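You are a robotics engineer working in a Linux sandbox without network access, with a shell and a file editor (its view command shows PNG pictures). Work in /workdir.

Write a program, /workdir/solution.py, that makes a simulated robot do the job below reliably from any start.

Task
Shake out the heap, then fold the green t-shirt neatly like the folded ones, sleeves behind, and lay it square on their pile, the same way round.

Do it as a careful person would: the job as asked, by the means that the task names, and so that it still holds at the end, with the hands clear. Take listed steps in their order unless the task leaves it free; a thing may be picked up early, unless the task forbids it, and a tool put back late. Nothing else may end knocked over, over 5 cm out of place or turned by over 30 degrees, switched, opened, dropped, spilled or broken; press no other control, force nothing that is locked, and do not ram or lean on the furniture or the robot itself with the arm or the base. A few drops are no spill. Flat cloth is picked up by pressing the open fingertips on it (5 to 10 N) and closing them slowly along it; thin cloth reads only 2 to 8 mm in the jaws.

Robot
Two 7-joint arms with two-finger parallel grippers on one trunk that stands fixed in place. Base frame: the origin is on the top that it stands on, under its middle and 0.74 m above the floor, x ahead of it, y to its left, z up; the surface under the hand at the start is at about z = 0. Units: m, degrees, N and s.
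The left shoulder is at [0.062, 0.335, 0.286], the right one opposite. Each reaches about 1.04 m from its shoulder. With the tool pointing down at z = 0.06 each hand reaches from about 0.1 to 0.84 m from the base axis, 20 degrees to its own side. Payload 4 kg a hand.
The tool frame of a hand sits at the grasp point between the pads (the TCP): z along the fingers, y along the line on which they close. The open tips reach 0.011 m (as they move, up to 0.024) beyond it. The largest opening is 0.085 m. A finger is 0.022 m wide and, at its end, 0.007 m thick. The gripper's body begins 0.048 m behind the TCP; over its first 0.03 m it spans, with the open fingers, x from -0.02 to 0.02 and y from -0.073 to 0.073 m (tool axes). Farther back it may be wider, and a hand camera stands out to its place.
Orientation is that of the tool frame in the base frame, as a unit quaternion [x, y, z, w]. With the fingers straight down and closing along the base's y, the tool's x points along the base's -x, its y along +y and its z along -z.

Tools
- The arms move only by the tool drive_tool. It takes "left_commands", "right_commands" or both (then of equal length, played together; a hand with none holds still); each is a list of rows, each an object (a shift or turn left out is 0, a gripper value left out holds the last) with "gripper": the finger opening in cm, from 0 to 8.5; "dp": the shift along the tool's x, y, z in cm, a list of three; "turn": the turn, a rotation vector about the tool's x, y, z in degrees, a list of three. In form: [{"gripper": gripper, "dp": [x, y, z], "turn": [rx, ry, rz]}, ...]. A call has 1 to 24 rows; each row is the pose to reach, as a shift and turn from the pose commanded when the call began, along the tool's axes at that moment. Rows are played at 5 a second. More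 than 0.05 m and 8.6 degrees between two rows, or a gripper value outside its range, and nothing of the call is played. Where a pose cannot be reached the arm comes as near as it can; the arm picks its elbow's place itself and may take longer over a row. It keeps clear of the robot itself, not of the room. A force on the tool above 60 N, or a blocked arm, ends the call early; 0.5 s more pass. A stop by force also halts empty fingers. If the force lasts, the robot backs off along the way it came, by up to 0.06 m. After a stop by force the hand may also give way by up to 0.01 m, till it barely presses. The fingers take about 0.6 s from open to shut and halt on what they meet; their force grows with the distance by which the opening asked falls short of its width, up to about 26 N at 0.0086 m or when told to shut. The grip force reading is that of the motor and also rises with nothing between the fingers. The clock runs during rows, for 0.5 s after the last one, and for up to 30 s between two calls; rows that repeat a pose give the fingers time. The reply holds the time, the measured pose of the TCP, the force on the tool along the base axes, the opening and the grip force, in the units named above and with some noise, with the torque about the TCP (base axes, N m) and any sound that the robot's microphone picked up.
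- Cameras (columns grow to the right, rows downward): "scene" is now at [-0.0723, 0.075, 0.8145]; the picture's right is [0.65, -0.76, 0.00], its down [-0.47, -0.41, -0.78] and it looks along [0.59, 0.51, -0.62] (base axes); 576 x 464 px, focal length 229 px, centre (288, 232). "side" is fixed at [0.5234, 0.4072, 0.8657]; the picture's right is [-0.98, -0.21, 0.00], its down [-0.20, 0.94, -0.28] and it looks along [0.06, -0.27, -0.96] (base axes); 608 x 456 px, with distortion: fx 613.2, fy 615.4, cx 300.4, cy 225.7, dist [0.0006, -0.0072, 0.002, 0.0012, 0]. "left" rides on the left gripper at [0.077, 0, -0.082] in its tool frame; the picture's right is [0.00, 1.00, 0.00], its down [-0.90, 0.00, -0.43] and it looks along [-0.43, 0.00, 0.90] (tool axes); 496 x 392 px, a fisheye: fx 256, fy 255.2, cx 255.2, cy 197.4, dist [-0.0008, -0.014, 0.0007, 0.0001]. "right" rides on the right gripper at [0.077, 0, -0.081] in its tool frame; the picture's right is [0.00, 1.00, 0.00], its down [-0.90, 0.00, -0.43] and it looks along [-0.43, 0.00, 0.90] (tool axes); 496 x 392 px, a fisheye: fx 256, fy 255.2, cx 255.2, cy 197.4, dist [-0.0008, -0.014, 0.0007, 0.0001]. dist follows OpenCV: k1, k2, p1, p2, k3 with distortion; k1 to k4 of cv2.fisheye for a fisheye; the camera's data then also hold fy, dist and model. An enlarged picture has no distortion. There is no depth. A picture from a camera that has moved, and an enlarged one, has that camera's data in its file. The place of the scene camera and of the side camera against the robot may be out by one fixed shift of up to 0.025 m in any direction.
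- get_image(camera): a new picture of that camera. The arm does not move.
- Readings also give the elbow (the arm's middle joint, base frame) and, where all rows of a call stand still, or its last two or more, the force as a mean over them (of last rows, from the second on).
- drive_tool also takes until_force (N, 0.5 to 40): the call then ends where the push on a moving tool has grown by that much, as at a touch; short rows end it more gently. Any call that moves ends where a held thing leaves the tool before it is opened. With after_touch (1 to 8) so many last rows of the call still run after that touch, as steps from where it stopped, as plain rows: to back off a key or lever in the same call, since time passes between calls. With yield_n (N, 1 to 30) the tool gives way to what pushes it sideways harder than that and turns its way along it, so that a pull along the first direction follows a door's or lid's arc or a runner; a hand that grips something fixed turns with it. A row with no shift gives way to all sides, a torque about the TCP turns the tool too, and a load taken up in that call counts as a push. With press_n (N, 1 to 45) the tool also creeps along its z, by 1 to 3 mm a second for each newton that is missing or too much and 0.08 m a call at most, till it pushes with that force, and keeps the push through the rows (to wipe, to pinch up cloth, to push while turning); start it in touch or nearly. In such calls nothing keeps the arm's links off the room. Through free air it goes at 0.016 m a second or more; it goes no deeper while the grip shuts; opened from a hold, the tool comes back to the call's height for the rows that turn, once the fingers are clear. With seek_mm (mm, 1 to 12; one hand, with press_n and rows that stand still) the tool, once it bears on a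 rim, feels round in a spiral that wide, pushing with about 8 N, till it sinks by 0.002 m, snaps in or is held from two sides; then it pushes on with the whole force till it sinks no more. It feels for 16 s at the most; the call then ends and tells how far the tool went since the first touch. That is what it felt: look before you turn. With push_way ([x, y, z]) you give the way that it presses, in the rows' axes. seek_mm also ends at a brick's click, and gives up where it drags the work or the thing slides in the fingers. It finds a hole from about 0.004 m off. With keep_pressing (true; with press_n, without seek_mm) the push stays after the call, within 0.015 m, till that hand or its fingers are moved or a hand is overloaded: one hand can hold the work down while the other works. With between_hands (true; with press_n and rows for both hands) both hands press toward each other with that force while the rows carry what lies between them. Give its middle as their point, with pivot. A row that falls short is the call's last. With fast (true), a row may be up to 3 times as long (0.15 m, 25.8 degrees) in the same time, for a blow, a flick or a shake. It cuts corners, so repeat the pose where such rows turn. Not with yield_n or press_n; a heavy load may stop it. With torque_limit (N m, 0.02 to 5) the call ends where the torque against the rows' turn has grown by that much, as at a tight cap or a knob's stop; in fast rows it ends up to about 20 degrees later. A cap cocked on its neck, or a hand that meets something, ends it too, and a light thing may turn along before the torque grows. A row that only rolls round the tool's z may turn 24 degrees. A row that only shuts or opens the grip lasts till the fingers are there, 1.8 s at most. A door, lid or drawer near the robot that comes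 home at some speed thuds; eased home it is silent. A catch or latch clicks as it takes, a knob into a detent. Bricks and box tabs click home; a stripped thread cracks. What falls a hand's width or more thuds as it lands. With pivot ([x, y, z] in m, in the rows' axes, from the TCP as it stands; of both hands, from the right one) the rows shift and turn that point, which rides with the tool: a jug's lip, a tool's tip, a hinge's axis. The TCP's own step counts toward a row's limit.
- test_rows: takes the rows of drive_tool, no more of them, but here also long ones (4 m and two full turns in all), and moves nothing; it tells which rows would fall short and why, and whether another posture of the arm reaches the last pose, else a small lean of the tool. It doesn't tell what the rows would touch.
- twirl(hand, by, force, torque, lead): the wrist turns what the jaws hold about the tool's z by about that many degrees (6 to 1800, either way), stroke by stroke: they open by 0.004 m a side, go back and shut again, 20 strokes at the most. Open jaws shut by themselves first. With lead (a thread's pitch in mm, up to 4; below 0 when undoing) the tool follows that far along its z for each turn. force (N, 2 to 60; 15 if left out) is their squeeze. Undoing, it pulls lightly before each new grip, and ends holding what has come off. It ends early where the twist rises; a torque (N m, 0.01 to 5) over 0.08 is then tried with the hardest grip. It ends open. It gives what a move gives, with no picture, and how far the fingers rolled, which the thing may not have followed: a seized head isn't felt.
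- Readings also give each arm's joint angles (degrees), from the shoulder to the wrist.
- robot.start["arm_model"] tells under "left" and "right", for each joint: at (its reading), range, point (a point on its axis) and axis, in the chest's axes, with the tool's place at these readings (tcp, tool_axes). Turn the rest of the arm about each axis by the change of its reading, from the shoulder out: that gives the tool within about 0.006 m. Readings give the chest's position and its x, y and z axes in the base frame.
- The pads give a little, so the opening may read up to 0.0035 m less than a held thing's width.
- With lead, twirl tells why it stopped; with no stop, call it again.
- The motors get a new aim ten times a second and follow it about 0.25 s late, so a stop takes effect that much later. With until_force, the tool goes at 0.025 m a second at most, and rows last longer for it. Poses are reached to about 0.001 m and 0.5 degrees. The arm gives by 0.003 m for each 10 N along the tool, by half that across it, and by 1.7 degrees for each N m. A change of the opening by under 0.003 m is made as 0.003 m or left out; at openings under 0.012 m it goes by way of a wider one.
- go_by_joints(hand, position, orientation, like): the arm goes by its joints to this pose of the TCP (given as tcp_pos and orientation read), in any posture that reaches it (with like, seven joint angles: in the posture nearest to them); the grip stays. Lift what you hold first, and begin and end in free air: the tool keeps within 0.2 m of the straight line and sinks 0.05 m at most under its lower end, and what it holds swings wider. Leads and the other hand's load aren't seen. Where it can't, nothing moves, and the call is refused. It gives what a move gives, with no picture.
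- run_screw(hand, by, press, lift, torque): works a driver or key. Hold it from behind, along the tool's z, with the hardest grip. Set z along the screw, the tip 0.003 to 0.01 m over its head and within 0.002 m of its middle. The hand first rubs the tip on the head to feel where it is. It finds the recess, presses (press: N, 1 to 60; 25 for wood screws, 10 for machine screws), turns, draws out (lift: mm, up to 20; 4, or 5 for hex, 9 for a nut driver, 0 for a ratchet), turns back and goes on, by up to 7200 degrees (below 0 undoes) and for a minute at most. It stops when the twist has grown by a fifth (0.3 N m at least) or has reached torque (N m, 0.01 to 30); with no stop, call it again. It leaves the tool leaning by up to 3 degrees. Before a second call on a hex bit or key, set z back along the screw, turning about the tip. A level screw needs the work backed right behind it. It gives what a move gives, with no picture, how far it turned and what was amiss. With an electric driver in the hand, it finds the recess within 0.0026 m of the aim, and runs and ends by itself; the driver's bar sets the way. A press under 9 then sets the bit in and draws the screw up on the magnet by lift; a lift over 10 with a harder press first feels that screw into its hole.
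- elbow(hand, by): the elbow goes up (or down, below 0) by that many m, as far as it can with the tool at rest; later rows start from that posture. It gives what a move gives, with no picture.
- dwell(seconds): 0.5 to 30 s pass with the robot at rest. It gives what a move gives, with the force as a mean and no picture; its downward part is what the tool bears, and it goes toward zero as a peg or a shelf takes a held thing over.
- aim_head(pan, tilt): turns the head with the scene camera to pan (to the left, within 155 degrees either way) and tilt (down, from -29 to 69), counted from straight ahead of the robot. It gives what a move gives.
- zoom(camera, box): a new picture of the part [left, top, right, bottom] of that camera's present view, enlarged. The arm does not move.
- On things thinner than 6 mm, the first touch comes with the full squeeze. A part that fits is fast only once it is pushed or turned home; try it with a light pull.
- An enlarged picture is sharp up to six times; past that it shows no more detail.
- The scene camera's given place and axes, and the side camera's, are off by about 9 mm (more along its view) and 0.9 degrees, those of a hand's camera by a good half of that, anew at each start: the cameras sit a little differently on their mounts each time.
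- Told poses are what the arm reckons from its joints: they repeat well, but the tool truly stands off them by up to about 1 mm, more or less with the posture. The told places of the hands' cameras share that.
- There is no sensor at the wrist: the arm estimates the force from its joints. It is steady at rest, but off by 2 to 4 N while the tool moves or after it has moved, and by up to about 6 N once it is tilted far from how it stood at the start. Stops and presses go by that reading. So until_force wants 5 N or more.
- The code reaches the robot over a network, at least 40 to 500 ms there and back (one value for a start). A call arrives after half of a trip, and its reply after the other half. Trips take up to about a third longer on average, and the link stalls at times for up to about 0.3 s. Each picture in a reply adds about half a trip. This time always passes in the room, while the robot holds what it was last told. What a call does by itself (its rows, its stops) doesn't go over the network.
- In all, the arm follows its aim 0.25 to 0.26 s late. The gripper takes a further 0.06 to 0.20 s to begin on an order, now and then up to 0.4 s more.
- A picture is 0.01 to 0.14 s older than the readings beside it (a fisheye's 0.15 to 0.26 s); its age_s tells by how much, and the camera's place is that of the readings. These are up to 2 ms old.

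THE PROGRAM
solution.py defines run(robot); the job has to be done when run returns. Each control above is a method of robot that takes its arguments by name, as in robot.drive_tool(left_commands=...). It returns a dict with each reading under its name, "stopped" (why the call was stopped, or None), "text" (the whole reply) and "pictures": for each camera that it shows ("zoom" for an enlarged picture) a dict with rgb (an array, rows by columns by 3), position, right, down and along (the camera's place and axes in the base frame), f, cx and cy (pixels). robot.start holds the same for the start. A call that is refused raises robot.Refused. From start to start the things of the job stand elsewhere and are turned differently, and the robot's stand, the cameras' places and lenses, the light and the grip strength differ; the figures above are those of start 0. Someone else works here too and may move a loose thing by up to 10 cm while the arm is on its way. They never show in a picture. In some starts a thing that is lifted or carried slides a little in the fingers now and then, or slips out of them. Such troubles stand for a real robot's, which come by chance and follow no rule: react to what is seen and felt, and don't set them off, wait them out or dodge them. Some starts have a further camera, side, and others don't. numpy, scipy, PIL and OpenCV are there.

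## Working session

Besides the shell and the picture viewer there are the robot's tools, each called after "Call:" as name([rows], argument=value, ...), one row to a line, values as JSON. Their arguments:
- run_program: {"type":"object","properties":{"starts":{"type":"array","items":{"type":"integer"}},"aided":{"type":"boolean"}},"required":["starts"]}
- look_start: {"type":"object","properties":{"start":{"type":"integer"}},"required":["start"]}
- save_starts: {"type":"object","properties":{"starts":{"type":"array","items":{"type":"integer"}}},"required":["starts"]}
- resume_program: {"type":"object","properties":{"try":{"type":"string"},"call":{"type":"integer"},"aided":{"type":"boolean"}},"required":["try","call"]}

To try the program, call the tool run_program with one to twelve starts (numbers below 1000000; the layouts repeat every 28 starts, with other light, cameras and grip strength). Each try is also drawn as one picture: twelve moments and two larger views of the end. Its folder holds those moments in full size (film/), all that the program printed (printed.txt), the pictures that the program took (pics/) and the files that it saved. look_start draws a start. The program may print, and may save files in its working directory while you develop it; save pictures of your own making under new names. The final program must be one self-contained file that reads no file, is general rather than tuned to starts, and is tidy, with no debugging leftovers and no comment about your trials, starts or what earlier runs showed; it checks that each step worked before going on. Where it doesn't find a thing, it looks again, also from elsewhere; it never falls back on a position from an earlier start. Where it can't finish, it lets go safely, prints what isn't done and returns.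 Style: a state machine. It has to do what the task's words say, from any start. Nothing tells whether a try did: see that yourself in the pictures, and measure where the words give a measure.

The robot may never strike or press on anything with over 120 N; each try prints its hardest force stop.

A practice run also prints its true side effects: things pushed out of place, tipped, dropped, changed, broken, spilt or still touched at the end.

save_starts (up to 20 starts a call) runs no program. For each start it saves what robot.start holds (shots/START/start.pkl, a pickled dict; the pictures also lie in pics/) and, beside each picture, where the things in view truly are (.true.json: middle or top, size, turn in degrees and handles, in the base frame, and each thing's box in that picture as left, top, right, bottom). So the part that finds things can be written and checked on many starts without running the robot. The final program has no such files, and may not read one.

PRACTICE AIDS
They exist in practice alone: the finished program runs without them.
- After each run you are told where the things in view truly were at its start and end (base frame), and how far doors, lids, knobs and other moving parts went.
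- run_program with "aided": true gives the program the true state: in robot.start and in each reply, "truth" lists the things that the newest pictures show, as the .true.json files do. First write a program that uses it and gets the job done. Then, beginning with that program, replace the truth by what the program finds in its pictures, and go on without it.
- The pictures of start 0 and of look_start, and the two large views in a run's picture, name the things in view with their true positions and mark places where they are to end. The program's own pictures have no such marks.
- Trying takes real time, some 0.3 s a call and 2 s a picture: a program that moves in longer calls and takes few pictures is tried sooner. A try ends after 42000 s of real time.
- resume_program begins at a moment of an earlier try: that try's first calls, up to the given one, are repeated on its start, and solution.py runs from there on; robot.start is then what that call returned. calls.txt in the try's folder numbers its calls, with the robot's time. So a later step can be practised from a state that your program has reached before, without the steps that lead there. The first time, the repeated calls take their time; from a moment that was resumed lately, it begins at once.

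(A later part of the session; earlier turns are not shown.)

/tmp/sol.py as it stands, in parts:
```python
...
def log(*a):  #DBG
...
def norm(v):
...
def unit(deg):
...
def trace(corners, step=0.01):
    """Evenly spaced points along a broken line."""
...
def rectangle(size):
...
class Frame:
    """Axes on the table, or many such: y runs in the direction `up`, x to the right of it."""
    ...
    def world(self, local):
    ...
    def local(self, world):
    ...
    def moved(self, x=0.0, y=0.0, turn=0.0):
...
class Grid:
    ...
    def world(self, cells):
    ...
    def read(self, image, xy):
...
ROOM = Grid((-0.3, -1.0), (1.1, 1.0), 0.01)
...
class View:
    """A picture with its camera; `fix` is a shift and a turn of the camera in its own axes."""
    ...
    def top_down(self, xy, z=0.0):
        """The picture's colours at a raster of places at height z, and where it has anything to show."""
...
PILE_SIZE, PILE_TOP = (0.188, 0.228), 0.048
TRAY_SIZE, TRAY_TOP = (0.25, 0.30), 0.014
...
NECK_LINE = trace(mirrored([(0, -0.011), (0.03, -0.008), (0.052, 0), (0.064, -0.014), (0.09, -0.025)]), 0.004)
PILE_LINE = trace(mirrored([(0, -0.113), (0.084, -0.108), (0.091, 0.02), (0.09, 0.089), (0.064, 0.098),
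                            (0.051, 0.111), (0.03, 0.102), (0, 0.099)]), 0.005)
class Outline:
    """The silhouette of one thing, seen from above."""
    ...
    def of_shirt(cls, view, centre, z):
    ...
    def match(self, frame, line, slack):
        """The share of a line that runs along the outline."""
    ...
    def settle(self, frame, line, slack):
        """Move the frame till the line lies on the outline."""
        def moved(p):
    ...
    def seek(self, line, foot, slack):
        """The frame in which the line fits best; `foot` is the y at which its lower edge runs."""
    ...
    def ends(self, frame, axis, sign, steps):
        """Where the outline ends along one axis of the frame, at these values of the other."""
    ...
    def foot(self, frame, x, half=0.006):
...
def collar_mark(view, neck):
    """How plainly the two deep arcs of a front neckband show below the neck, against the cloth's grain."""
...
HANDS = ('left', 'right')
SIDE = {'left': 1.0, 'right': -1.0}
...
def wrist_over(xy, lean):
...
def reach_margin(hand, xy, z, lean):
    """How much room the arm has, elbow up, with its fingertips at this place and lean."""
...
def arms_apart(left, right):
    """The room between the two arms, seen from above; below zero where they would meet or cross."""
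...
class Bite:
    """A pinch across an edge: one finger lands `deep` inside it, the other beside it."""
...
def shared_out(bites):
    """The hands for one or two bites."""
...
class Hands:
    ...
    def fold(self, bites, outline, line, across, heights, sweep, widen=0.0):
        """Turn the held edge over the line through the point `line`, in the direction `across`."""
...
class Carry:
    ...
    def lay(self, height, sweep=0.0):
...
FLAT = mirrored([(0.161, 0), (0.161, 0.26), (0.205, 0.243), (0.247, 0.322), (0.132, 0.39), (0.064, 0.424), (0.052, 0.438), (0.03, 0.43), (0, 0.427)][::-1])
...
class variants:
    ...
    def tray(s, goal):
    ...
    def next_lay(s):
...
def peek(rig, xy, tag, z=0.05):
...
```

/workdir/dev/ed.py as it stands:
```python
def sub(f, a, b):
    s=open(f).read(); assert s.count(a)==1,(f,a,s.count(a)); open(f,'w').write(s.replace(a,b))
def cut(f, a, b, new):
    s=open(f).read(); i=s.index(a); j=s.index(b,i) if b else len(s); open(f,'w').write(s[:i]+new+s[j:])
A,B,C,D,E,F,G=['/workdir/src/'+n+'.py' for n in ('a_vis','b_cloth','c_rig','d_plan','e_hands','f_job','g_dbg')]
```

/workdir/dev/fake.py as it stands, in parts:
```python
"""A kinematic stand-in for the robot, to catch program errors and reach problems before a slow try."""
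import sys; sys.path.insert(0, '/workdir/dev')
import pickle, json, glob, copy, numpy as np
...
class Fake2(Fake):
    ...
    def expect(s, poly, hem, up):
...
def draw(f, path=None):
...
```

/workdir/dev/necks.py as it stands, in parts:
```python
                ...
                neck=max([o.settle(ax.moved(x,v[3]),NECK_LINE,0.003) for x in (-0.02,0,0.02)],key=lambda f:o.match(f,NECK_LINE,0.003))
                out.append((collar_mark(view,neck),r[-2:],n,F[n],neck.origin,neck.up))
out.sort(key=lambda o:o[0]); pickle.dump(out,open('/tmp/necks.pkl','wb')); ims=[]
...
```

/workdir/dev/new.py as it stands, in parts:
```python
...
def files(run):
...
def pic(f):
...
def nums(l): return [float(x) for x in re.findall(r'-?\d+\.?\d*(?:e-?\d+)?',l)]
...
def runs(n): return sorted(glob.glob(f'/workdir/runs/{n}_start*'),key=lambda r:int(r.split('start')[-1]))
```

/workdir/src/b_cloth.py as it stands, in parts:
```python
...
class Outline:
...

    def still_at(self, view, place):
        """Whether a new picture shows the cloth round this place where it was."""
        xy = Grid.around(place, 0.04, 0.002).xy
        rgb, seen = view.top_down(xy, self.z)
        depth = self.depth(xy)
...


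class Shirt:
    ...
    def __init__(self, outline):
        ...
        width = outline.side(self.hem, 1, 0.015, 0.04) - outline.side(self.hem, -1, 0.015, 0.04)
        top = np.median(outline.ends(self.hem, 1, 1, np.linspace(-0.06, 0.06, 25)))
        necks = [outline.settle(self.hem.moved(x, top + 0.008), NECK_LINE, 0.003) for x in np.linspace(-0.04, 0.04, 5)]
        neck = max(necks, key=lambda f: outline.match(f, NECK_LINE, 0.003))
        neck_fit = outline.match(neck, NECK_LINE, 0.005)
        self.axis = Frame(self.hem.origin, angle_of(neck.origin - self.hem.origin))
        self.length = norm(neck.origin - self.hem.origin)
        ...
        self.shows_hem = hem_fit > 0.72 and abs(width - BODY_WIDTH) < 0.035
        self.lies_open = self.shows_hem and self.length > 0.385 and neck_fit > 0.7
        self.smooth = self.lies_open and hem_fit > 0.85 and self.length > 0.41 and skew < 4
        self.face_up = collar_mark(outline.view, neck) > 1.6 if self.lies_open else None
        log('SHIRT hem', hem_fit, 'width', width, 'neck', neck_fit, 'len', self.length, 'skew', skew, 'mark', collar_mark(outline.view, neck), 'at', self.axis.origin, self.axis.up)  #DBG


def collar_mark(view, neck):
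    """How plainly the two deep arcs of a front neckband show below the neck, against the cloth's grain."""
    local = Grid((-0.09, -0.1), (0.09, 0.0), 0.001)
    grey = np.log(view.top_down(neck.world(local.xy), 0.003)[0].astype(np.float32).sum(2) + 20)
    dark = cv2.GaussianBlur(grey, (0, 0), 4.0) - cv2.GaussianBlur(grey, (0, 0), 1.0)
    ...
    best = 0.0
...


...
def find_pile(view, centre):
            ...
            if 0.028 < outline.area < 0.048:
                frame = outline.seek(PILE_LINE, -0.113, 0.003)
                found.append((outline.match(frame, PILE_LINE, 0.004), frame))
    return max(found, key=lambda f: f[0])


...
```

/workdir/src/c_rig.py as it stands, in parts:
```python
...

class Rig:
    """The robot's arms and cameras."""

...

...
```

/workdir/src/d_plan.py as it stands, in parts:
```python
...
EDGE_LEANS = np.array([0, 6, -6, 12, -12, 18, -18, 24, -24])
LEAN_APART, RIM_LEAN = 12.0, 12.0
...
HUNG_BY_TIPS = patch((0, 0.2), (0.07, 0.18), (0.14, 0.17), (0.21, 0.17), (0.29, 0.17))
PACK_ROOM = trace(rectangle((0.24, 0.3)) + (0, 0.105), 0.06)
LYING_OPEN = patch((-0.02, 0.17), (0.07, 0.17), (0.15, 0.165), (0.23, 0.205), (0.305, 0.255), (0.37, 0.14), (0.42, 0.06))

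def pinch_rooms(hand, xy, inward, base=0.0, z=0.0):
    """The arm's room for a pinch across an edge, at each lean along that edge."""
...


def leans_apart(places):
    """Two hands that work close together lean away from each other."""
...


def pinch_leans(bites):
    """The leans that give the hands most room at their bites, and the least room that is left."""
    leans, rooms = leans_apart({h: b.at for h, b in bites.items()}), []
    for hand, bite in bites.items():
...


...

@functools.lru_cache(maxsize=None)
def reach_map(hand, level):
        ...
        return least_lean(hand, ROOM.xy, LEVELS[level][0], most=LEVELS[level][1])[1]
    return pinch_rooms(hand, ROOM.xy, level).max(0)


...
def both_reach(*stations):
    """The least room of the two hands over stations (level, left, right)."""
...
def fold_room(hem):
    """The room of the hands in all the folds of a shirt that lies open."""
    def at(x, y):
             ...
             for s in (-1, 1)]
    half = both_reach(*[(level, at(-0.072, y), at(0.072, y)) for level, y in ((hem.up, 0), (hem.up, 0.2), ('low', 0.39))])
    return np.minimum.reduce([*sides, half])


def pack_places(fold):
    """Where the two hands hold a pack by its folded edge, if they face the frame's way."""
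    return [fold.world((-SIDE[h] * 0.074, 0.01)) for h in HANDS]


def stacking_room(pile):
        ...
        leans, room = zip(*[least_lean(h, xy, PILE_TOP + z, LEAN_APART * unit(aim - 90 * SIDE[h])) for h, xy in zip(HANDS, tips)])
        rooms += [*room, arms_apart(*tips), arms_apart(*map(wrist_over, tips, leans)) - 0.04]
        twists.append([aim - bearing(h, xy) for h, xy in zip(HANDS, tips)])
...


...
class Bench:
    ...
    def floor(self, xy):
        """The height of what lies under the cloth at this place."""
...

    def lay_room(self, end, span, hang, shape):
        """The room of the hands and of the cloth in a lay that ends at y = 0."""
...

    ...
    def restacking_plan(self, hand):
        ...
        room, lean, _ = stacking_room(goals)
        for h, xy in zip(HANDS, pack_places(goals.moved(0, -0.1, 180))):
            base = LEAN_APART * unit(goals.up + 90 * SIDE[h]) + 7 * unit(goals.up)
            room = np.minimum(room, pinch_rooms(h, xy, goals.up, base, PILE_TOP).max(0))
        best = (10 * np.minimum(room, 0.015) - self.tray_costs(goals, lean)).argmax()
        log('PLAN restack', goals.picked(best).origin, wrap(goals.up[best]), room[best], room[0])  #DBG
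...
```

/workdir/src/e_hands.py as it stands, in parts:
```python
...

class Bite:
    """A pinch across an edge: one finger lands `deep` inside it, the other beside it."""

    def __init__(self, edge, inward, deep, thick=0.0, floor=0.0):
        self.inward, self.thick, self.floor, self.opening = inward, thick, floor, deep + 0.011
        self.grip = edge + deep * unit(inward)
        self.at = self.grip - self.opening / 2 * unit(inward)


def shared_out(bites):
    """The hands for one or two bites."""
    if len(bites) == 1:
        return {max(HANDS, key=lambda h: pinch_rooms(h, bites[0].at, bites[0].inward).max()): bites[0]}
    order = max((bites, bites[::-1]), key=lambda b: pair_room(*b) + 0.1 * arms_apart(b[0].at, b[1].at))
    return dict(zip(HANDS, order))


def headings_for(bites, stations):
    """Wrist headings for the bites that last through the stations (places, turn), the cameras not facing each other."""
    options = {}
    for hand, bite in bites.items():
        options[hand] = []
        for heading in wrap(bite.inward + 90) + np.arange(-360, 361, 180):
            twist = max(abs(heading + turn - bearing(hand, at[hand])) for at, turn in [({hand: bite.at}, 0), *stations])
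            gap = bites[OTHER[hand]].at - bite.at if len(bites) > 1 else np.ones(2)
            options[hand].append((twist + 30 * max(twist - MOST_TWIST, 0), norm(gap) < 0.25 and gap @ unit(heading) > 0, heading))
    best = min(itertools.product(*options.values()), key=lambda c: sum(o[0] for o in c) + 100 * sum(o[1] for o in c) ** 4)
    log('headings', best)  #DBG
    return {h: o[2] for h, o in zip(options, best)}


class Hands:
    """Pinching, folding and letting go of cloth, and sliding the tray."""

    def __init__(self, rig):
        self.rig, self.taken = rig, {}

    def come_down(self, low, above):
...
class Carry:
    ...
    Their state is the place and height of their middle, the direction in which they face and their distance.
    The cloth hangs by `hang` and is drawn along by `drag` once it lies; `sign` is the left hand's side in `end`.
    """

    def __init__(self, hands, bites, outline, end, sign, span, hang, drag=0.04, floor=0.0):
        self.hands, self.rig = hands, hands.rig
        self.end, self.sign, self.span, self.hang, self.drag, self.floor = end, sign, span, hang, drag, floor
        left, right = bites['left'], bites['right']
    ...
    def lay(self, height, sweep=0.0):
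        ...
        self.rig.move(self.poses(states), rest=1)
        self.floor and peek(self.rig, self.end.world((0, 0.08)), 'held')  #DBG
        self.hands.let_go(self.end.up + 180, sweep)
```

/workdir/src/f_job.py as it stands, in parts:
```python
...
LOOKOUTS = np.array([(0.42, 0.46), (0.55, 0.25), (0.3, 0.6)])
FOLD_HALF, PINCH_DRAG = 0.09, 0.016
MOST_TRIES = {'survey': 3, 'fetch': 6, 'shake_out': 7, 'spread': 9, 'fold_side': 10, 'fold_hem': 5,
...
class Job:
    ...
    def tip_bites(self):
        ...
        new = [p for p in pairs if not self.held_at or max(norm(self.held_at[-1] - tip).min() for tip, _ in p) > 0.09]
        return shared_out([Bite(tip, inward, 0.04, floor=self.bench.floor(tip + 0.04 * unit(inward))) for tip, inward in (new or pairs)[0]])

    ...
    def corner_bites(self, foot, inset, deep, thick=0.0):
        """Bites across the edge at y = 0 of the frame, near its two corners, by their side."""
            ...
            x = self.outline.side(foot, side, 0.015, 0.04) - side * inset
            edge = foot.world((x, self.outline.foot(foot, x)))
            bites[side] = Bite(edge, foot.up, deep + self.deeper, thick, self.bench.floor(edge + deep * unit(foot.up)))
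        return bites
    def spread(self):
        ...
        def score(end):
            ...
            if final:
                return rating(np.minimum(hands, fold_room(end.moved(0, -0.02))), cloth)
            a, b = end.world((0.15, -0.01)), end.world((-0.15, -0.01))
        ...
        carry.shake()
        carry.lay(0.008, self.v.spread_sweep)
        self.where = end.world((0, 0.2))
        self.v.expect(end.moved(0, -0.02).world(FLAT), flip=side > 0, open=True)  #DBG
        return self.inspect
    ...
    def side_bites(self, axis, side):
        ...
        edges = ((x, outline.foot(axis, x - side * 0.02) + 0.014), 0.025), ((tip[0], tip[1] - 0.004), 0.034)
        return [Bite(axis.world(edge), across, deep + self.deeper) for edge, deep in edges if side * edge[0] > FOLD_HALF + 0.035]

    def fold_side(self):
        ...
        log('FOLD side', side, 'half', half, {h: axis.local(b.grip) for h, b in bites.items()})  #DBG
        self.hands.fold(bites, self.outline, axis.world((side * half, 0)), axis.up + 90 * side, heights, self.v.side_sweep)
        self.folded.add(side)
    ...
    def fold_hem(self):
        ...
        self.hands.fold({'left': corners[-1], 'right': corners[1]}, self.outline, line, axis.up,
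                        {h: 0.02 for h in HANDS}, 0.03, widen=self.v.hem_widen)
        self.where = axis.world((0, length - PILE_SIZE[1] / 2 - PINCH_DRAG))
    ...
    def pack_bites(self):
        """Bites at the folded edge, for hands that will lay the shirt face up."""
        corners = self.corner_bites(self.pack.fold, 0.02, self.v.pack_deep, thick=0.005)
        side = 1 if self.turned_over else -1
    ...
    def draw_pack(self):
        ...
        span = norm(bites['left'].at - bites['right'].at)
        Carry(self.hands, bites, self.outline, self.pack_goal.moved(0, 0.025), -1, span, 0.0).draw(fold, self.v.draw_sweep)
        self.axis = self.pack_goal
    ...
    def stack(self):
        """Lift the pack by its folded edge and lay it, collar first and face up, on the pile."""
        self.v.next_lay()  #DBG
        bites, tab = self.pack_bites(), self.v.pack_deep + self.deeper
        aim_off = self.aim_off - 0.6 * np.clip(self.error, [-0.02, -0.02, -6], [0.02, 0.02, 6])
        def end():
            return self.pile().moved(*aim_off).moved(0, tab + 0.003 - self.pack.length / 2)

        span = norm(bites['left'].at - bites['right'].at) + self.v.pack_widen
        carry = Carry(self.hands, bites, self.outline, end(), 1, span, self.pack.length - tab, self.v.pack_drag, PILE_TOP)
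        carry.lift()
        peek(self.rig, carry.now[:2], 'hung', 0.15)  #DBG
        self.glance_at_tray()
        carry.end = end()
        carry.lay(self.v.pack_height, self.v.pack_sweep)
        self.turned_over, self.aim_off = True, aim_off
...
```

View /workdir/view/a.jpg

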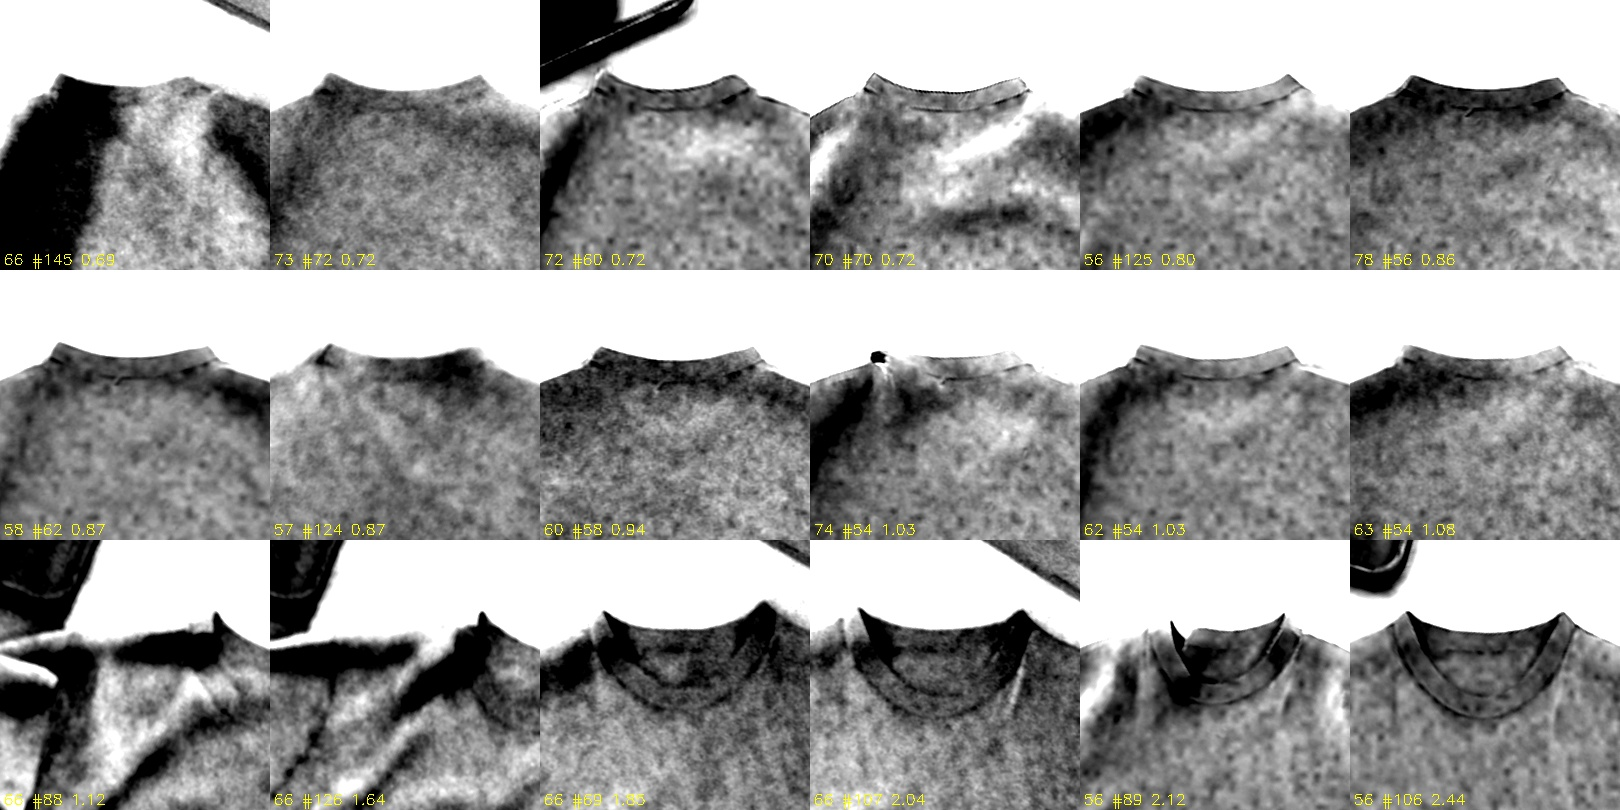

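```bash
cd /workdir && cp -r src /tmp/src_013 && cat > /tmp/e.py <<'E'
import sys; sys.path.insert(0,'/workdir/dev')
from ed import *
# neck and pile
sub(B,"neck = max(necks, key=lambda f: outline.match(f, NECK_LINE, 0.003))","neck = max(necks, key=lambda f: outline.match(f, NECK_LINE, 0.003) - 8 * max(abs(self.hem.local(f.origin)[0]) - 0.03, 0))")
sub(B,"self.length > 0.385 and neck_fit > 0.7","self.length > 0.385 and neck_fit > 0.7 and skew < 8")
sub(B,"collar_mark(outline.view, neck) > 1.6","collar_mark(outline.view, neck) > 1.45")
sub(B,"""                frame = outline.seek(PILE_LINE, -0.113, 0.003)
                found.append((outline.match(frame, PILE_LINE, 0.004), frame))""","""                line = PILE_LINE * math.sqrt(outline.area / cv2.contourArea(np.float32(PILE_LINE)))
                frame = outline.seek(line, line[:, 1].min(), 0.003)
                found.append((outline.match(frame, line, 0.004), frame))""")
# pairs of hands
sub(C,'''class Rig:''','''def hands_apart(left, right, left_lean, right_lean):
    """The room between two hands at their tips, at their wrists and at the height of their cameras."""
    a, b = wrist_over(left, left_lean), wrist_over(right, right_lean)
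    cameras = norm(0.68 * (left - right) + 0.32 * (a - b)) - 0.145
    return np.minimum(arms_apart(left, right), np.minimum(arms_apart(a, b) - 0.04, cameras))


class Rig:''')
cut(D,"def pinch_rooms(","def leans_apart",'''class Bite:
    """A pinch across an edge, or many such: one finger lands `deep` inside it, the other beside it."""

    def __init__(self, edge, inward, deep, thick=0.0, floor=0.0):
        self.inward, self.thick, self.floor, self.opening = inward, thick, floor, deep + 0.011
        self.grip = edge + deep * unit(inward)
        self.at = self.grip - self.opening / 2 * unit(inward)

    def options(self, hand):
        """The leans that a hand may take along the edge, and the arm's room with each."""
        extra = EDGE_LEANS.reshape((-1,) + (1,) * (self.at.ndim - 1))
        leans = extra[..., None] * unit(self.inward + 90) + math.degrees(self.thick / self.opening) * unit(self.inward)
        return leans, np.minimum(reach_margin(hand, self.at, self.floor, leans), 0.04 - 0.0012 * np.abs(extra))

    def room(self, hand):
        return self.options(hand)[1].max(0)


def pair_rooms(left, right):
    """The rooms of the left arm, of the right arm and between them, for each lean of the one and each of the other."""
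    (a, left_room), (b, right_room) = left.options('left'), right.options('right')
    between = np.minimum(hands_apart(left.at, right.at, a[:, None], b[None]), 0.04)
    return np.array(np.broadcast_arrays(left_room[:, None], right_room[None], between))


def pair_room(left, right):
    return pair_rooms(left, right).min(0).max((0, 1))


def pinch_leans(bites):
    """The leans that give the hands most room at their bites, and the least room that is left."""
    rooms = pair_rooms(*map(bites.get, HANDS)) if len(bites) > 1 else np.array([b.options(h)[1] for h, b in bites.items()])
    best = np.unravel_index((rooms.min(0) + 0.1 * rooms.sum(0)).argmax(), rooms.shape[1:])
    return {h: bites[h].options(h)[0][k] for h, k in zip(sorted(bites), best)}, rooms.min(0)[best]


''')
cut(D,'def pinch_leans(bites):\n    """The leans that give the hands most room at their bites, and the least room that is left."""\n    leans, rooms','@functools','')
sub(D,"return pinch_rooms(hand, ROOM.xy, level).max(0)","return Bite(ROOM.xy, level, 0.011).room(hand)")
sub(D,"""    half = both_reach(*[(level, at(-0.072, y), at(0.072, y)) for level, y in ((hem.up, 0), (hem.up, 0.2), ('low', 0.39))])
    return np.minimum.reduce([*sides, half])""","""    halves = [pair_room(*[Bite(at(s * 0.07, y), hem.up, 0.032, 0.003) for s in (-1, 1)]) for y in (0, 0.18)]
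    return np.minimum.reduce([*sides, *halves, both_reach(('low', at(-0.07, 0.39), at(0.07, 0.39)))])""")
sub(D,"fold.world((-SIDE[h] * 0.074, 0.01))","fold.world((-SIDE[h] * 0.072, 0.01))")
sub(D,"rooms += [*room, arms_apart(*tips), arms_apart(*map(wrist_over, tips, leans)) - 0.04]","rooms += [*room, hands_apart(*tips, *leans)]")
sub(D,"""        for h, xy in zip(HANDS, pack_places(goals.moved(0, -0.1, 180))):
            base = LEAN_APART * unit(goals.up + 90 * SIDE[h]) + 7 * unit(goals.up)
            room = np.minimum(room, pinch_rooms(h, xy, goals.up, base, PILE_TOP).max(0))
""","""        edges = pack_places(goals.moved(0, -0.105, 180))
        room = np.minimum(room, pair_room(*[Bite(xy, goals.up, 0.036, 0.005, PILE_TOP) for xy in edges]))
""")
sub(D,'''    def lay_room(self''','''    def bite(self, edge, inward, deep, thick=0.0):
        """A bite at this edge, moved inward where the fingers would take the tray's rim with the cloth."""
        for shift in np.arange(0, 0.1, 0.005):
            bite = Bite(edge + shift * unit(inward), inward, deep, thick, self.floor(edge + (shift + deep) * unit(inward)))
            jaws = self.tray.local(bite.at + np.linspace(-0.5, 0.5, 9)[:, None] * bite.opening * unit(inward))
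            if bite.floor == PILE_TOP or cKDTree(TRAY_RIM).query(jaws)[0].min() > 0.025:
                break
        shift and log('BITE shifted', shift)  #DBG
        return bite

    def lay_room(self''')
sub(D,"PACK_ROOM = ","TRAY_RIM = trace(rectangle(TRAY_SIZE))\nPACK_ROOM = ")
cut(E,"class Bite:","def shared_out","")
sub(E,"return {max(HANDS, key=lambda h: pinch_rooms(h, bites[0].at, bites[0].inward).max()): bites[0]}","return {max(HANDS, key=bites[0].room): bites[0]}")
sub(F,"shared_out([Bite(tip, inward, 0.04, floor=self.bench.floor(tip + 0.04 * unit(inward))) for tip, inward in (new or pairs)[0]])","shared_out([self.bench.bite(tip, inward, 0.04) for tip, inward in (new or pairs)[0]])")
sub(F,"""            edge = foot.world((x, self.outline.foot(foot, x)))
            bites[side] = Bite(edge, foot.up, deep + self.deeper, thick, self.bench.floor(edge + deep * unit(foot.up)))""","""            bites[side] = self.bench.bite(foot.world((x, self.outline.foot(foot, x))), foot.up, deep + self.deeper, thick)""")
sub(F,"return [Bite(axis.world(edge), across, deep + self.deeper) for","return [self.bench.bite(axis.world(edge), across, deep + self.deeper) for")
sub(F,"fold_room(end.moved(0, -0.02))), cloth)","fold_room(end.moved(0, -0.026))), cloth)")
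sub(F,"self.v.expect(end.moved(0, -0.02).world(FLAT)","self.v.expect(end.moved(0, -0.026).world(FLAT)")
# constants in place of variants
sub(F,"carry.lay(0.008, self.v.spread_sweep)","carry.lay(0.008, sweep=0.015)")
sub(F,"heights, self.v.side_sweep)","heights, sweep=0.012)")
sub(F,"{h: 0.02 for h in HANDS}, 0.03, widen=self.v.hem_widen)","{h: 0.02 for h in HANDS}, sweep=0.03, widen=0.003)")
sub(F,".draw(fold, self.v.draw_sweep)",".draw(fold, sweep=0.015)")
sub(F,"self.corner_bites(self.pack.fold, 0.02, self.v.pack_deep, thick=0.005)","self.corner_bites(self.pack.fold, 0.018, PACK_BITE, thick=0.005)")
sub(F,"        self.v.next_lay()  #DBG\n","")
sub(F,"self.v.pack_deep + self.deeper","PACK_BITE + self.deeper")
sub(F,"moved(0, tab + 0.003 - self.pack.length / 2)","moved(0, tab - 0.005 - self.pack.length / 2)")
sub(F," + self.v.pack_widen"," + 0.004")
sub(F,"self.pack.length - tab, self.v.pack_drag, PILE_TOP)","self.pack.length - tab, floor=PILE_TOP)")
sub(F,"carry.lay(self.v.pack_height, self.v.pack_sweep)","carry.lay(0.012, sweep=0.025)")
sub(F,"        peek(self.rig, carry.now[:2], 'hung', 0.15)  #DBG\n","")
sub(E,"        self.floor and peek(self.rig, self.end.world((0, 0.08)), 'held')  #DBG\n","")
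sub(E,"end, sign, span, hang, drag=0.04, floor=0.0):","end, sign, span, hang, floor=0.0):")
sub(E,"self.end, self.sign, self.span, self.hang, self.drag, self.floor = end, sign, span, hang, drag, floor","self.end, self.sign, self.span, self.hang, self.floor = end, sign, span, hang, floor")
s=open(E).read().replace('self.drag','DRAG').replace("is drawn along by `drag` once it lies","is drawn along by DRAG once it lies"); open(E,'w').write(s)
sub(E,"def shared_out","DRAG = 0.04\n\n\ndef shared_out")
sub(F,"FOLD_HALF, PINCH_DRAG = 0.09, 0.016","FOLD_HALF, PINCH_DRAG, PACK_BITE = 0.085, 0.016, 0.036")
E
python3 /tmp/e.py && sed -n 1,75p src/d_plan.py; cat dev/fake.py | head -60
```

```text
from c_rig import *  #CUT
# ---------------------------------------------------------------- Where to work

SPOTS = Grid((0.08, -0.6), (0.8, 0.66), 0.015).xy.reshape(-1, 2)
FEET = (((0.0, 0.0), 0.07), (shoulder('left'), 0.06), (shoulder('right'), 0.06))
LEVELS = {'upright': (0.0, 0), 'low': (0.02, 20), 'middle': (0.22, 36), 'high': (0.45, 50)}
EDGE_LEANS = np.array([0, 6, -6, 12, -12, 18, -18, 24, -24])
LEAN_APART, RIM_LEAN = 12.0, 12.0


def patch(*rows):
    """Points across a shape that is given as (y, half width) rows."""
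    return np.array([(x, y) for y, half in rows for x in np.linspace(-half, half, 7)])


HUNG_BY_TIPS = patch((0, 0.2), (0.07, 0.18), (0.14, 0.17), (0.21, 0.17), (0.29, 0.17))
TRAY_RIM = trace(rectangle(TRAY_SIZE))
PACK_ROOM = trace(rectangle((0.24, 0.3)) + (0, 0.105), 0.06)
LYING_OPEN = patch((-0.02, 0.17), (0.07, 0.17), (0.15, 0.165), (0.23, 0.205), (0.305, 0.255), (0.37, 0.14), (0.42, 0.06))


class Bite:
    """A pinch across an edge, or many such: one finger lands `deep` inside it, the other beside it."""

    def __init__(self, edge, inward, deep, thick=0.0, floor=0.0):
        self.inward, self.thick, self.floor, self.opening = inward, thick, floor, deep + 0.011
        self.grip = edge + deep * unit(inward)
        self.at = self.grip - self.opening / 2 * unit(inward)

    def options(self, hand):
        """The leans that a hand may take along the edge, and the arm's room with each."""
        extra = EDGE_LEANS.reshape((-1,) + (1,) * (self.at.ndim - 1))
        leans = extra[..., None] * unit(self.inward + 90) + math.degrees(self.thick / self.opening) * unit(self.inward)
        return leans, np.minimum(reach_margin(hand, self.at, self.floor, leans), 0.04 - 0.0012 * np.abs(extra))

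    def room(self, hand):
        return self.options(hand)[1].max(0)


def pair_rooms(left, right):
    """The rooms of the left arm, of the right arm and between them, for each lean of the one and each of the other."""
    (a, left_room), (b, right_room) = left.options('left'), right.options('right')
    between = np.minimum(hands_apart(left.at, right.at, a[:, None], b[None]), 0.04)
    return np.array(np.broadcast_arrays(left_room[:, None], right_room[None], between))


def pair_room(left, right):
    return pair_rooms(left, right).min(0).max((0, 1))


def pinch_leans(bites):
    """The leans that give the hands most room at their bites, and the least room that is left."""
    rooms = pair_rooms(*map(bites.get, HANDS)) if len(bites) > 1 else np.array([b.options(h)[1] for h, b in bites.items()])
    best = np.unravel_index((rooms.min(0) + 0.1 * rooms.sum(0)).argmax(), rooms.shape[1:])
    return {h: bites[h].options(h)[0][k] for h, k in zip(sorted(bites), best)}, rooms.min(0)[best]


def leans_apart(places):
    """Two hands that work close together lean away from each other."""
    if len(places) == 1:
        return {h: np.zeros(2) for h in places}
    gap = places['right'] - places['left']
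    return {h: SIDE[h] * LEAN_APART * np.clip((0.32 - norm(gap)) / 0.07, 0, 1) * unit(angle_of(gap)) for h in HANDS}


@functools.lru_cache(maxsize=None)
def reach_map(hand, level):
    if level in LEVELS:
        return least_lean(hand, ROOM.xy, LEVELS[level][0], most=LEVELS[level][1])[1]
    return Bite(ROOM.xy, level, 0.011).room(hand)


def reach(hand, xy, level):
    """The room of a hand at a named level, or in a pinch whose level is the direction in which it closes."""
    return ROOM.read(reach_map(hand, level if level in LEVELS else round(level / 10) % 18 * 10), xy)
"""A kinematic stand-in for the robot, to catch program errors and reach problems before a slow try."""
import sys; sys.path.insert(0, '/workdir/dev')
import pickle, json, glob, copy, numpy as np
from scipy.spatial.transform import Rotation as Rot
class Fake:
    class Refused(Exception): pass
    def __init__(s, i):
        s.start = pickle.load(open(f'/workdir/shots/{i}/start.pkl', 'rb')); th = {}
        for f in glob.glob(f'/workdir/shots/{i}/pics/*.true.json'):
            for t in json.load(open(f))['things']: th[t['name']] = t
        s.start['truth'] = list(th.values()); s.st = {k: v for k, v in s.start.items() if k not in ('pictures', 'arm_model')}; s.st['text'] = ''; s.bad = []
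    def go_by_joints(s, hand, position, orientation, like):
        s.st[hand + '_tcp_pos'] = position; s.st[hand + '_orientation'] = orientation; return dict(s.st)
    def aim_head(s, **k): return dict(s.st)
    def dwell(s, **k): return dict(s.st)
    def get_image(s, camera): return {'text': '', 'pictures': s.start['pictures'], 'truth': s.st['truth']}
    def zoom(s, camera, box):
        assert box[2] > box[0] + 5 and box[3] > box[1] + 5, box
        return {'text': '', 'pictures': {'zoom': s.start['pictures']['scene']}, 'truth': s.st['truth']}
    def drive_tool(s, left_commands=None, right_commands=None, fast=False, **k):
        json.dumps([left_commands, right_commands, k])
        for h, rows in (('left', left_commands), ('right', right_commands)):
            if not rows: continue
            assert len(rows) <= 24
            P, R = np.array(s.st[h + '_tcp_pos']), Rot.from_quat(s.st[h + '_orientation']); p0, r0 = P, R
            for row in rows:
                p, r = P + R.apply(np.array(row['dp']) / 100), R * Rot.from_rotvec(row['turn'], degrees=True)
                m = 3 if fast else 1
                if np.linalg.norm(p - p0) > 0.05 * m or np.degrees((r0.inv() * r).magnitude()) > 8.6 * m: raise s.Refused('row too long')
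                w = p - 0.309 * r.apply([0, 0, 1]) - [0.06, 0.33 if h == 'left' else -0.33, 0.286]
                if not 0.245 < np.linalg.norm(w) < 0.733 or np.hypot(*w[:2]) < 0.12: s.bad.append((h, p.round(3).tolist(), round(float(np.linalg.norm(w)), 3)))
                p0, r0 = p, r
                if 'gripper' in row: assert 0 <= row['gripper'] <= 8.5; s.st[h + '_grip_width'] = max(row['gripper'] / 100, 0.004)
            s.st[h + '_tcp_pos'] = p.round(4).tolist(); s.st[h + '_orientation'] = r.as_quat().tolist()
        s.st['clock'] = round(s.st['clock'] + 0.2 * len(left_commands or right_commands) + 0.7, 1)
        return dict(s.st)

import cv2, os
from cloth import *
class Fake2(Fake):
    def __init__(s, i):
        super().__init__(i); s.i = i; L = pickle.load(open('/workdir/dev/layouts.pkl', 'rb'))[i]
        th = {t['name']: t for t in s.st['truth']}; c, up = L['tray'][1], L['tray'][2]
        if 'folded yellow t-shirt' in th: up = th['folded yellow t-shirt']['yaw'] + 90; c = th['folded yellow t-shirt']['centre'][:2]
        elif abs(wrap(up + 90)) > 90: up += 180
        s.pile = Frame(c, up); s.table = L['table']
        for n in ('folded yellow t-shirt', 'laundry tray'): th[n] = {'name': n, 'centre': [*c, 0.03], 'yaw': up - 90}
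        g = th.setdefault('green t-shirt', {'name': 'green t-shirt', 'centre': [*L['green'], 0], 'own_corners': [[*L['green'], 0]] * 2 + [[*(L['green'] + d), 0] for d in ([0.1, 0], [-0.1, 0])]})
        s.g = g; s.st['truth'] = s.start['truth'] = list(th.values())
        A, B = np.array(g['own_corners'])[2:, :2]; d = np.linalg.norm(A - B)
        s.cloth = Frame(A, angle_of(B - A)).world(mirrored([(0, -0.02), (0.08, d / 2), (0, d + 0.02)]))
        s.mount = {}
        for h in ('left', 'right'):
            v = View(s.start['pictures'][h]); T = Rot.from_quat(s.start[h + '_orientation']).as_matrix()
            s.mount[h] = (T.T @ (v.at - s.start[h + '_tcp_pos']), T.T @ v.axes, v.pic)
        s.err = np.array([0.003, -0.004, 0.004, 0.005, -0.006, 0.004]); s.trace = []
    def expect(s, poly, hem, up):
        s.cloth = poly; s.g['centre'] = [*poly.mean(0), 0]
        if hem is not None:
            a, b = hem[1] - hem[0], poly.mean(0) - hem[0]; face_up = s.i % 2 if up is None else up
```

```bash
cd /workdir && cat > /tmp/e.py <<'E'
import sys; sys.path.insert(0,'/workdir/dev')
from ed import *
sub(B,'''    def still_at(self''','''    def neck(self, frame):
        """The frame of the neck at the far end of this frame's y axis, and how well it fits."""
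        top = np.median(self.ends(frame, 1, 1, np.linspace(-0.06, 0.06, 25)))
        necks = [self.settle(frame.moved(x, top + 0.008), NECK_LINE, 0.003) for x in np.linspace(-0.04, 0.04, 5)]
        neck = max(necks, key=lambda f: self.match(f, NECK_LINE, 0.003) - 8 * max(abs(frame.local(f.origin)[0]) - 0.03, 0))
        return neck, self.match(neck, NECK_LINE, 0.005)

    def still_at(self''')
cut(B,"        top = np.median(outline.ends(self.hem","        self.axis = Frame(self.hem.origin","        neck, neck_fit = outline.neck(self.hem)\n")
s=open(B).read().replace("collar_mark(outline.view, neck)","collar_mark(outline, neck)").replace("def collar_mark(view, neck)","def collar_mark(outline, neck)").replace("np.log(view.top_down(neck.world(local.xy), 0.003)[0]","np.log(outline.view.top_down(neck.world(local.xy), outline.z)[0]"); open(B,'w').write(s)
E
python3 /tmp/e.py; sed -i 's/collar_mark(view,neck)/collar_mark(o,neck)/' dev/necks.py; cat > /tmp/s.py <<'E'
import sys; sys.path.insert(0,'/workdir/dev')
from new import *
for r in runs('013'):
    F=files(r); n=None; seen=set()
    for l in open(r+'/debug.txt'):
        if l.startswith('LOOK'): tag=l.split()[1]; n=int(l.split()[3])
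        if l.startswith('PACK'):
            v=nums(l); fold=Frame(v[:2],v[2]); z=0.06 if tag=='inspect_stack' else 0.012
            o=Outline.of_shirt(View(pic(F[n])),fold.world((0,0.11)),z)
            neck,fit=o.neck(fold); n2,f2=o.neck(fold.moved(0,v[4],180))
            print(r[-2:],tag[8:],n,'fit %.2f x %.3f mark %.2f | wrong end %.2f mark %.2f'%(fit,fold.local(neck.origin)[0],collar_mark(o,neck),f2,collar_mark(o,n2)))
E
python3 /tmp/s.py
```

```text
57 pack 168 fit 0.98 x 0.011 mark 1.58 | wrong end 0.73 mark 0.62
57 pack 179 fit 0.98 x 0.011 mark 1.44 | wrong end 0.74 mark 0.85
57 stack 200 fit 0.95 x -0.015 mark 3.00 | wrong end 0.75 mark 0.78
57 stack 234 fit 0.87 x -0.040 mark 3.19 | wrong end 0.74 mark 1.14
57 stack 257 fit 0.95 x -0.037 mark 2.76 | wrong end 0.73 mark 1.25
57 stack 266 fit 0.95 x -0.035 mark 2.83 | wrong end 0.72 mark 1.02
58 pack 118 fit 0.98 x 0.008 mark 0.76 | wrong end 0.77 mark 0.69
58 pack 133 fit 0.99 x -0.004 mark 0.83 | wrong end 0.73 mark 0.75
58 pack 145 fit 0.99 x -0.006 mark 0.82 | wrong end 0.74 mark 0.74
58 stack 166 fit 0.86 x -0.017 mark 3.76 | wrong end 0.72 mark 1.02
58 stack 175 fit 0.86 x -0.011 mark 3.54 | wrong end 0.72 mark 1.21
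58 stack 182 fit 0.85 x -0.012 mark 3.65 | wrong end 0.72 mark 1.22
58 stack 193 fit 0.87 x -0.014 mark 3.62 | wrong end 0.73 mark 0.83
60 pack 100 fit 0.97 x -0.006 mark 1.69 | wrong end 0.73 mark 0.82
60 pack 115 fit 0.94 x -0.003 mark 1.07 | wrong end 0.73 mark 0.91
60 pack 127 fit 0.95 x -0.002 mark 1.04 | wrong end 0.73 mark 0.96
60 stack 148 fit 0.93 x 0.013 mark 4.13 | wrong end 0.71 mark 1.45
60 stack 157 fit 0.93 x 0.012 mark 4.20 | wrong end 0.73 mark 1.58
60 stack 162 fit 0.93 x 0.013 mark 4.23 | wrong end 0.72 mark 1.62
60 stack 169 fit 0.92 x 0.013 mark 4.08 | wrong end 0.72 mark 1.73
60 stack 179 fit 0.89 x 0.010 mark 3.91 | wrong end 0.73 mark 1.06
62 pack 96 fit 0.93 x -0.005 mark 1.47 | wrong end 0.75 mark 0.58
62 pack 108 fit 0.94 x -0.005 mark 1.45 | wrong end 0.75 mark 0.57
62 stack 129 fit 0.90 x -0.001 mark 4.23 | wrong end 0.74 mark 1.54
62 stack 138 fit 0.86 x -0.002 mark 3.93 | wrong end 0.74 mark 1.54
62 stack 159 fit 0.90 x 0.005 mark 3.82 | wrong end 0.72 mark 1.12
62 stack 180 fit 0.98 x 0.002 mark 3.73 | wrong end 0.69 mark 0.93
62 stack 190 fit 0.98 x 0.008 mark 3.55 | wrong end 0.67 mark 0.69
70 pack 126 fit 0.95 x -0.014 mark 1.37 | wrong end 0.75 mark 0.57
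70 pack 141 fit 0.94 x -0.020 mark 1.89 | wrong end 0.74 mark 0.82
70 pack 153 fit 0.94 x -0.020 mark 1.87 | wrong end 0.74 mark 0.82
70 stack 174 fit 0.85 x 0.013 mark 4.24 | wrong end 0.75 mark 1.12
70 stack 183 fit 0.85 x 0.021 mark 4.01 | wrong end 0.74 mark 1.33
70 stack 194 fit 0.82 x 0.020 mark 3.90 | wrong end 0.74 mark 1.44
70 stack 205 fit 0.84 x 0.021 mark 3.43 | wrong end 0.75 mark 1.09
72 pack 104 fit 0.95 x 0.008 mark 1.41 | wrong end 0.77 mark 0.48
72 pack 119 fit 0.97 x 0.011 mark 1.16 | wrong end 0.76 mark 0.52
72 pack 130 fit 0.98 x 0.011 mark 1.09 | wrong end 0.76 mark 0.63
72 stack 151 fit 0.77 x -0.006 mark 3.27 | wrong end 0.74 mark 1.20
72 stack 172 fit 0.86 x -0.018 mark 3.75 | wrong end 0.73 mark 0.93
72 stack 193 fit 0.89 x -0.025 mark 3.69 | wrong end 0.72 mark 0.87
72 stack 202 fit 0.88 x -0.022 mark 3.88 | wrong end 0.73 mark 0.88
73 pack 116 fit 0.97 x -0.012 mark 1.54 | wrong end 0.78 mark 0.52
73 pack 131 fit 0.97 x -0.014 mark 1.51 | wrong end 0.74 mark 0.93
73 pack 146 fit 0.96 x -0.008 mark 1.45 | wrong end 0.75 mark 0.61
73 pack 158 fit 0.96 x 0.004 mark 1.51 | wrong end 0.74 mark 0.68
73 stack 179 fit 0.84 x -0.005 mark 4.43 | wrong end 0.78 mark 1.15
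73 stack 188 fit 0.84 x 0.011 mark 4.06 | wrong end 0.78 mark 1.03
73 stack 199 fit 0.84 x -0.005 mark 4.37 | wrong end 0.78 mark 1.09
73 stack 210 fit 0.85 x 0.011 mark 3.94 | wrong end 0.78 mark 0.92
74 pack 96 fit 0.80 x 0.005 mark 1.04 | wrong end 0.73 mark 0.63
74 pack 108 fit 0.79 x 0.006 mark 1.03 | wrong end 0.73 mark 0.67
74 stack 129 fit 0.96 x -0.019 mark 2.93 | wrong end 0.74 mark 1.21
74 stack 138 fit 0.94 x -0.020 mark 2.83 | wrong end 0.74 mark 1.05
74 stack 159 fit 0.98 x -0.025 mark 2.66 | wrong end 0.72 mark 1.22
74 stack 180 fit 0.97 x -0.021 mark 2.75 | wrong end 0.73 mark 1.06
74 stack 190 fit 0.99 x -0.016 mark 2.55 | wrong end 0.73 mark 0.73
```

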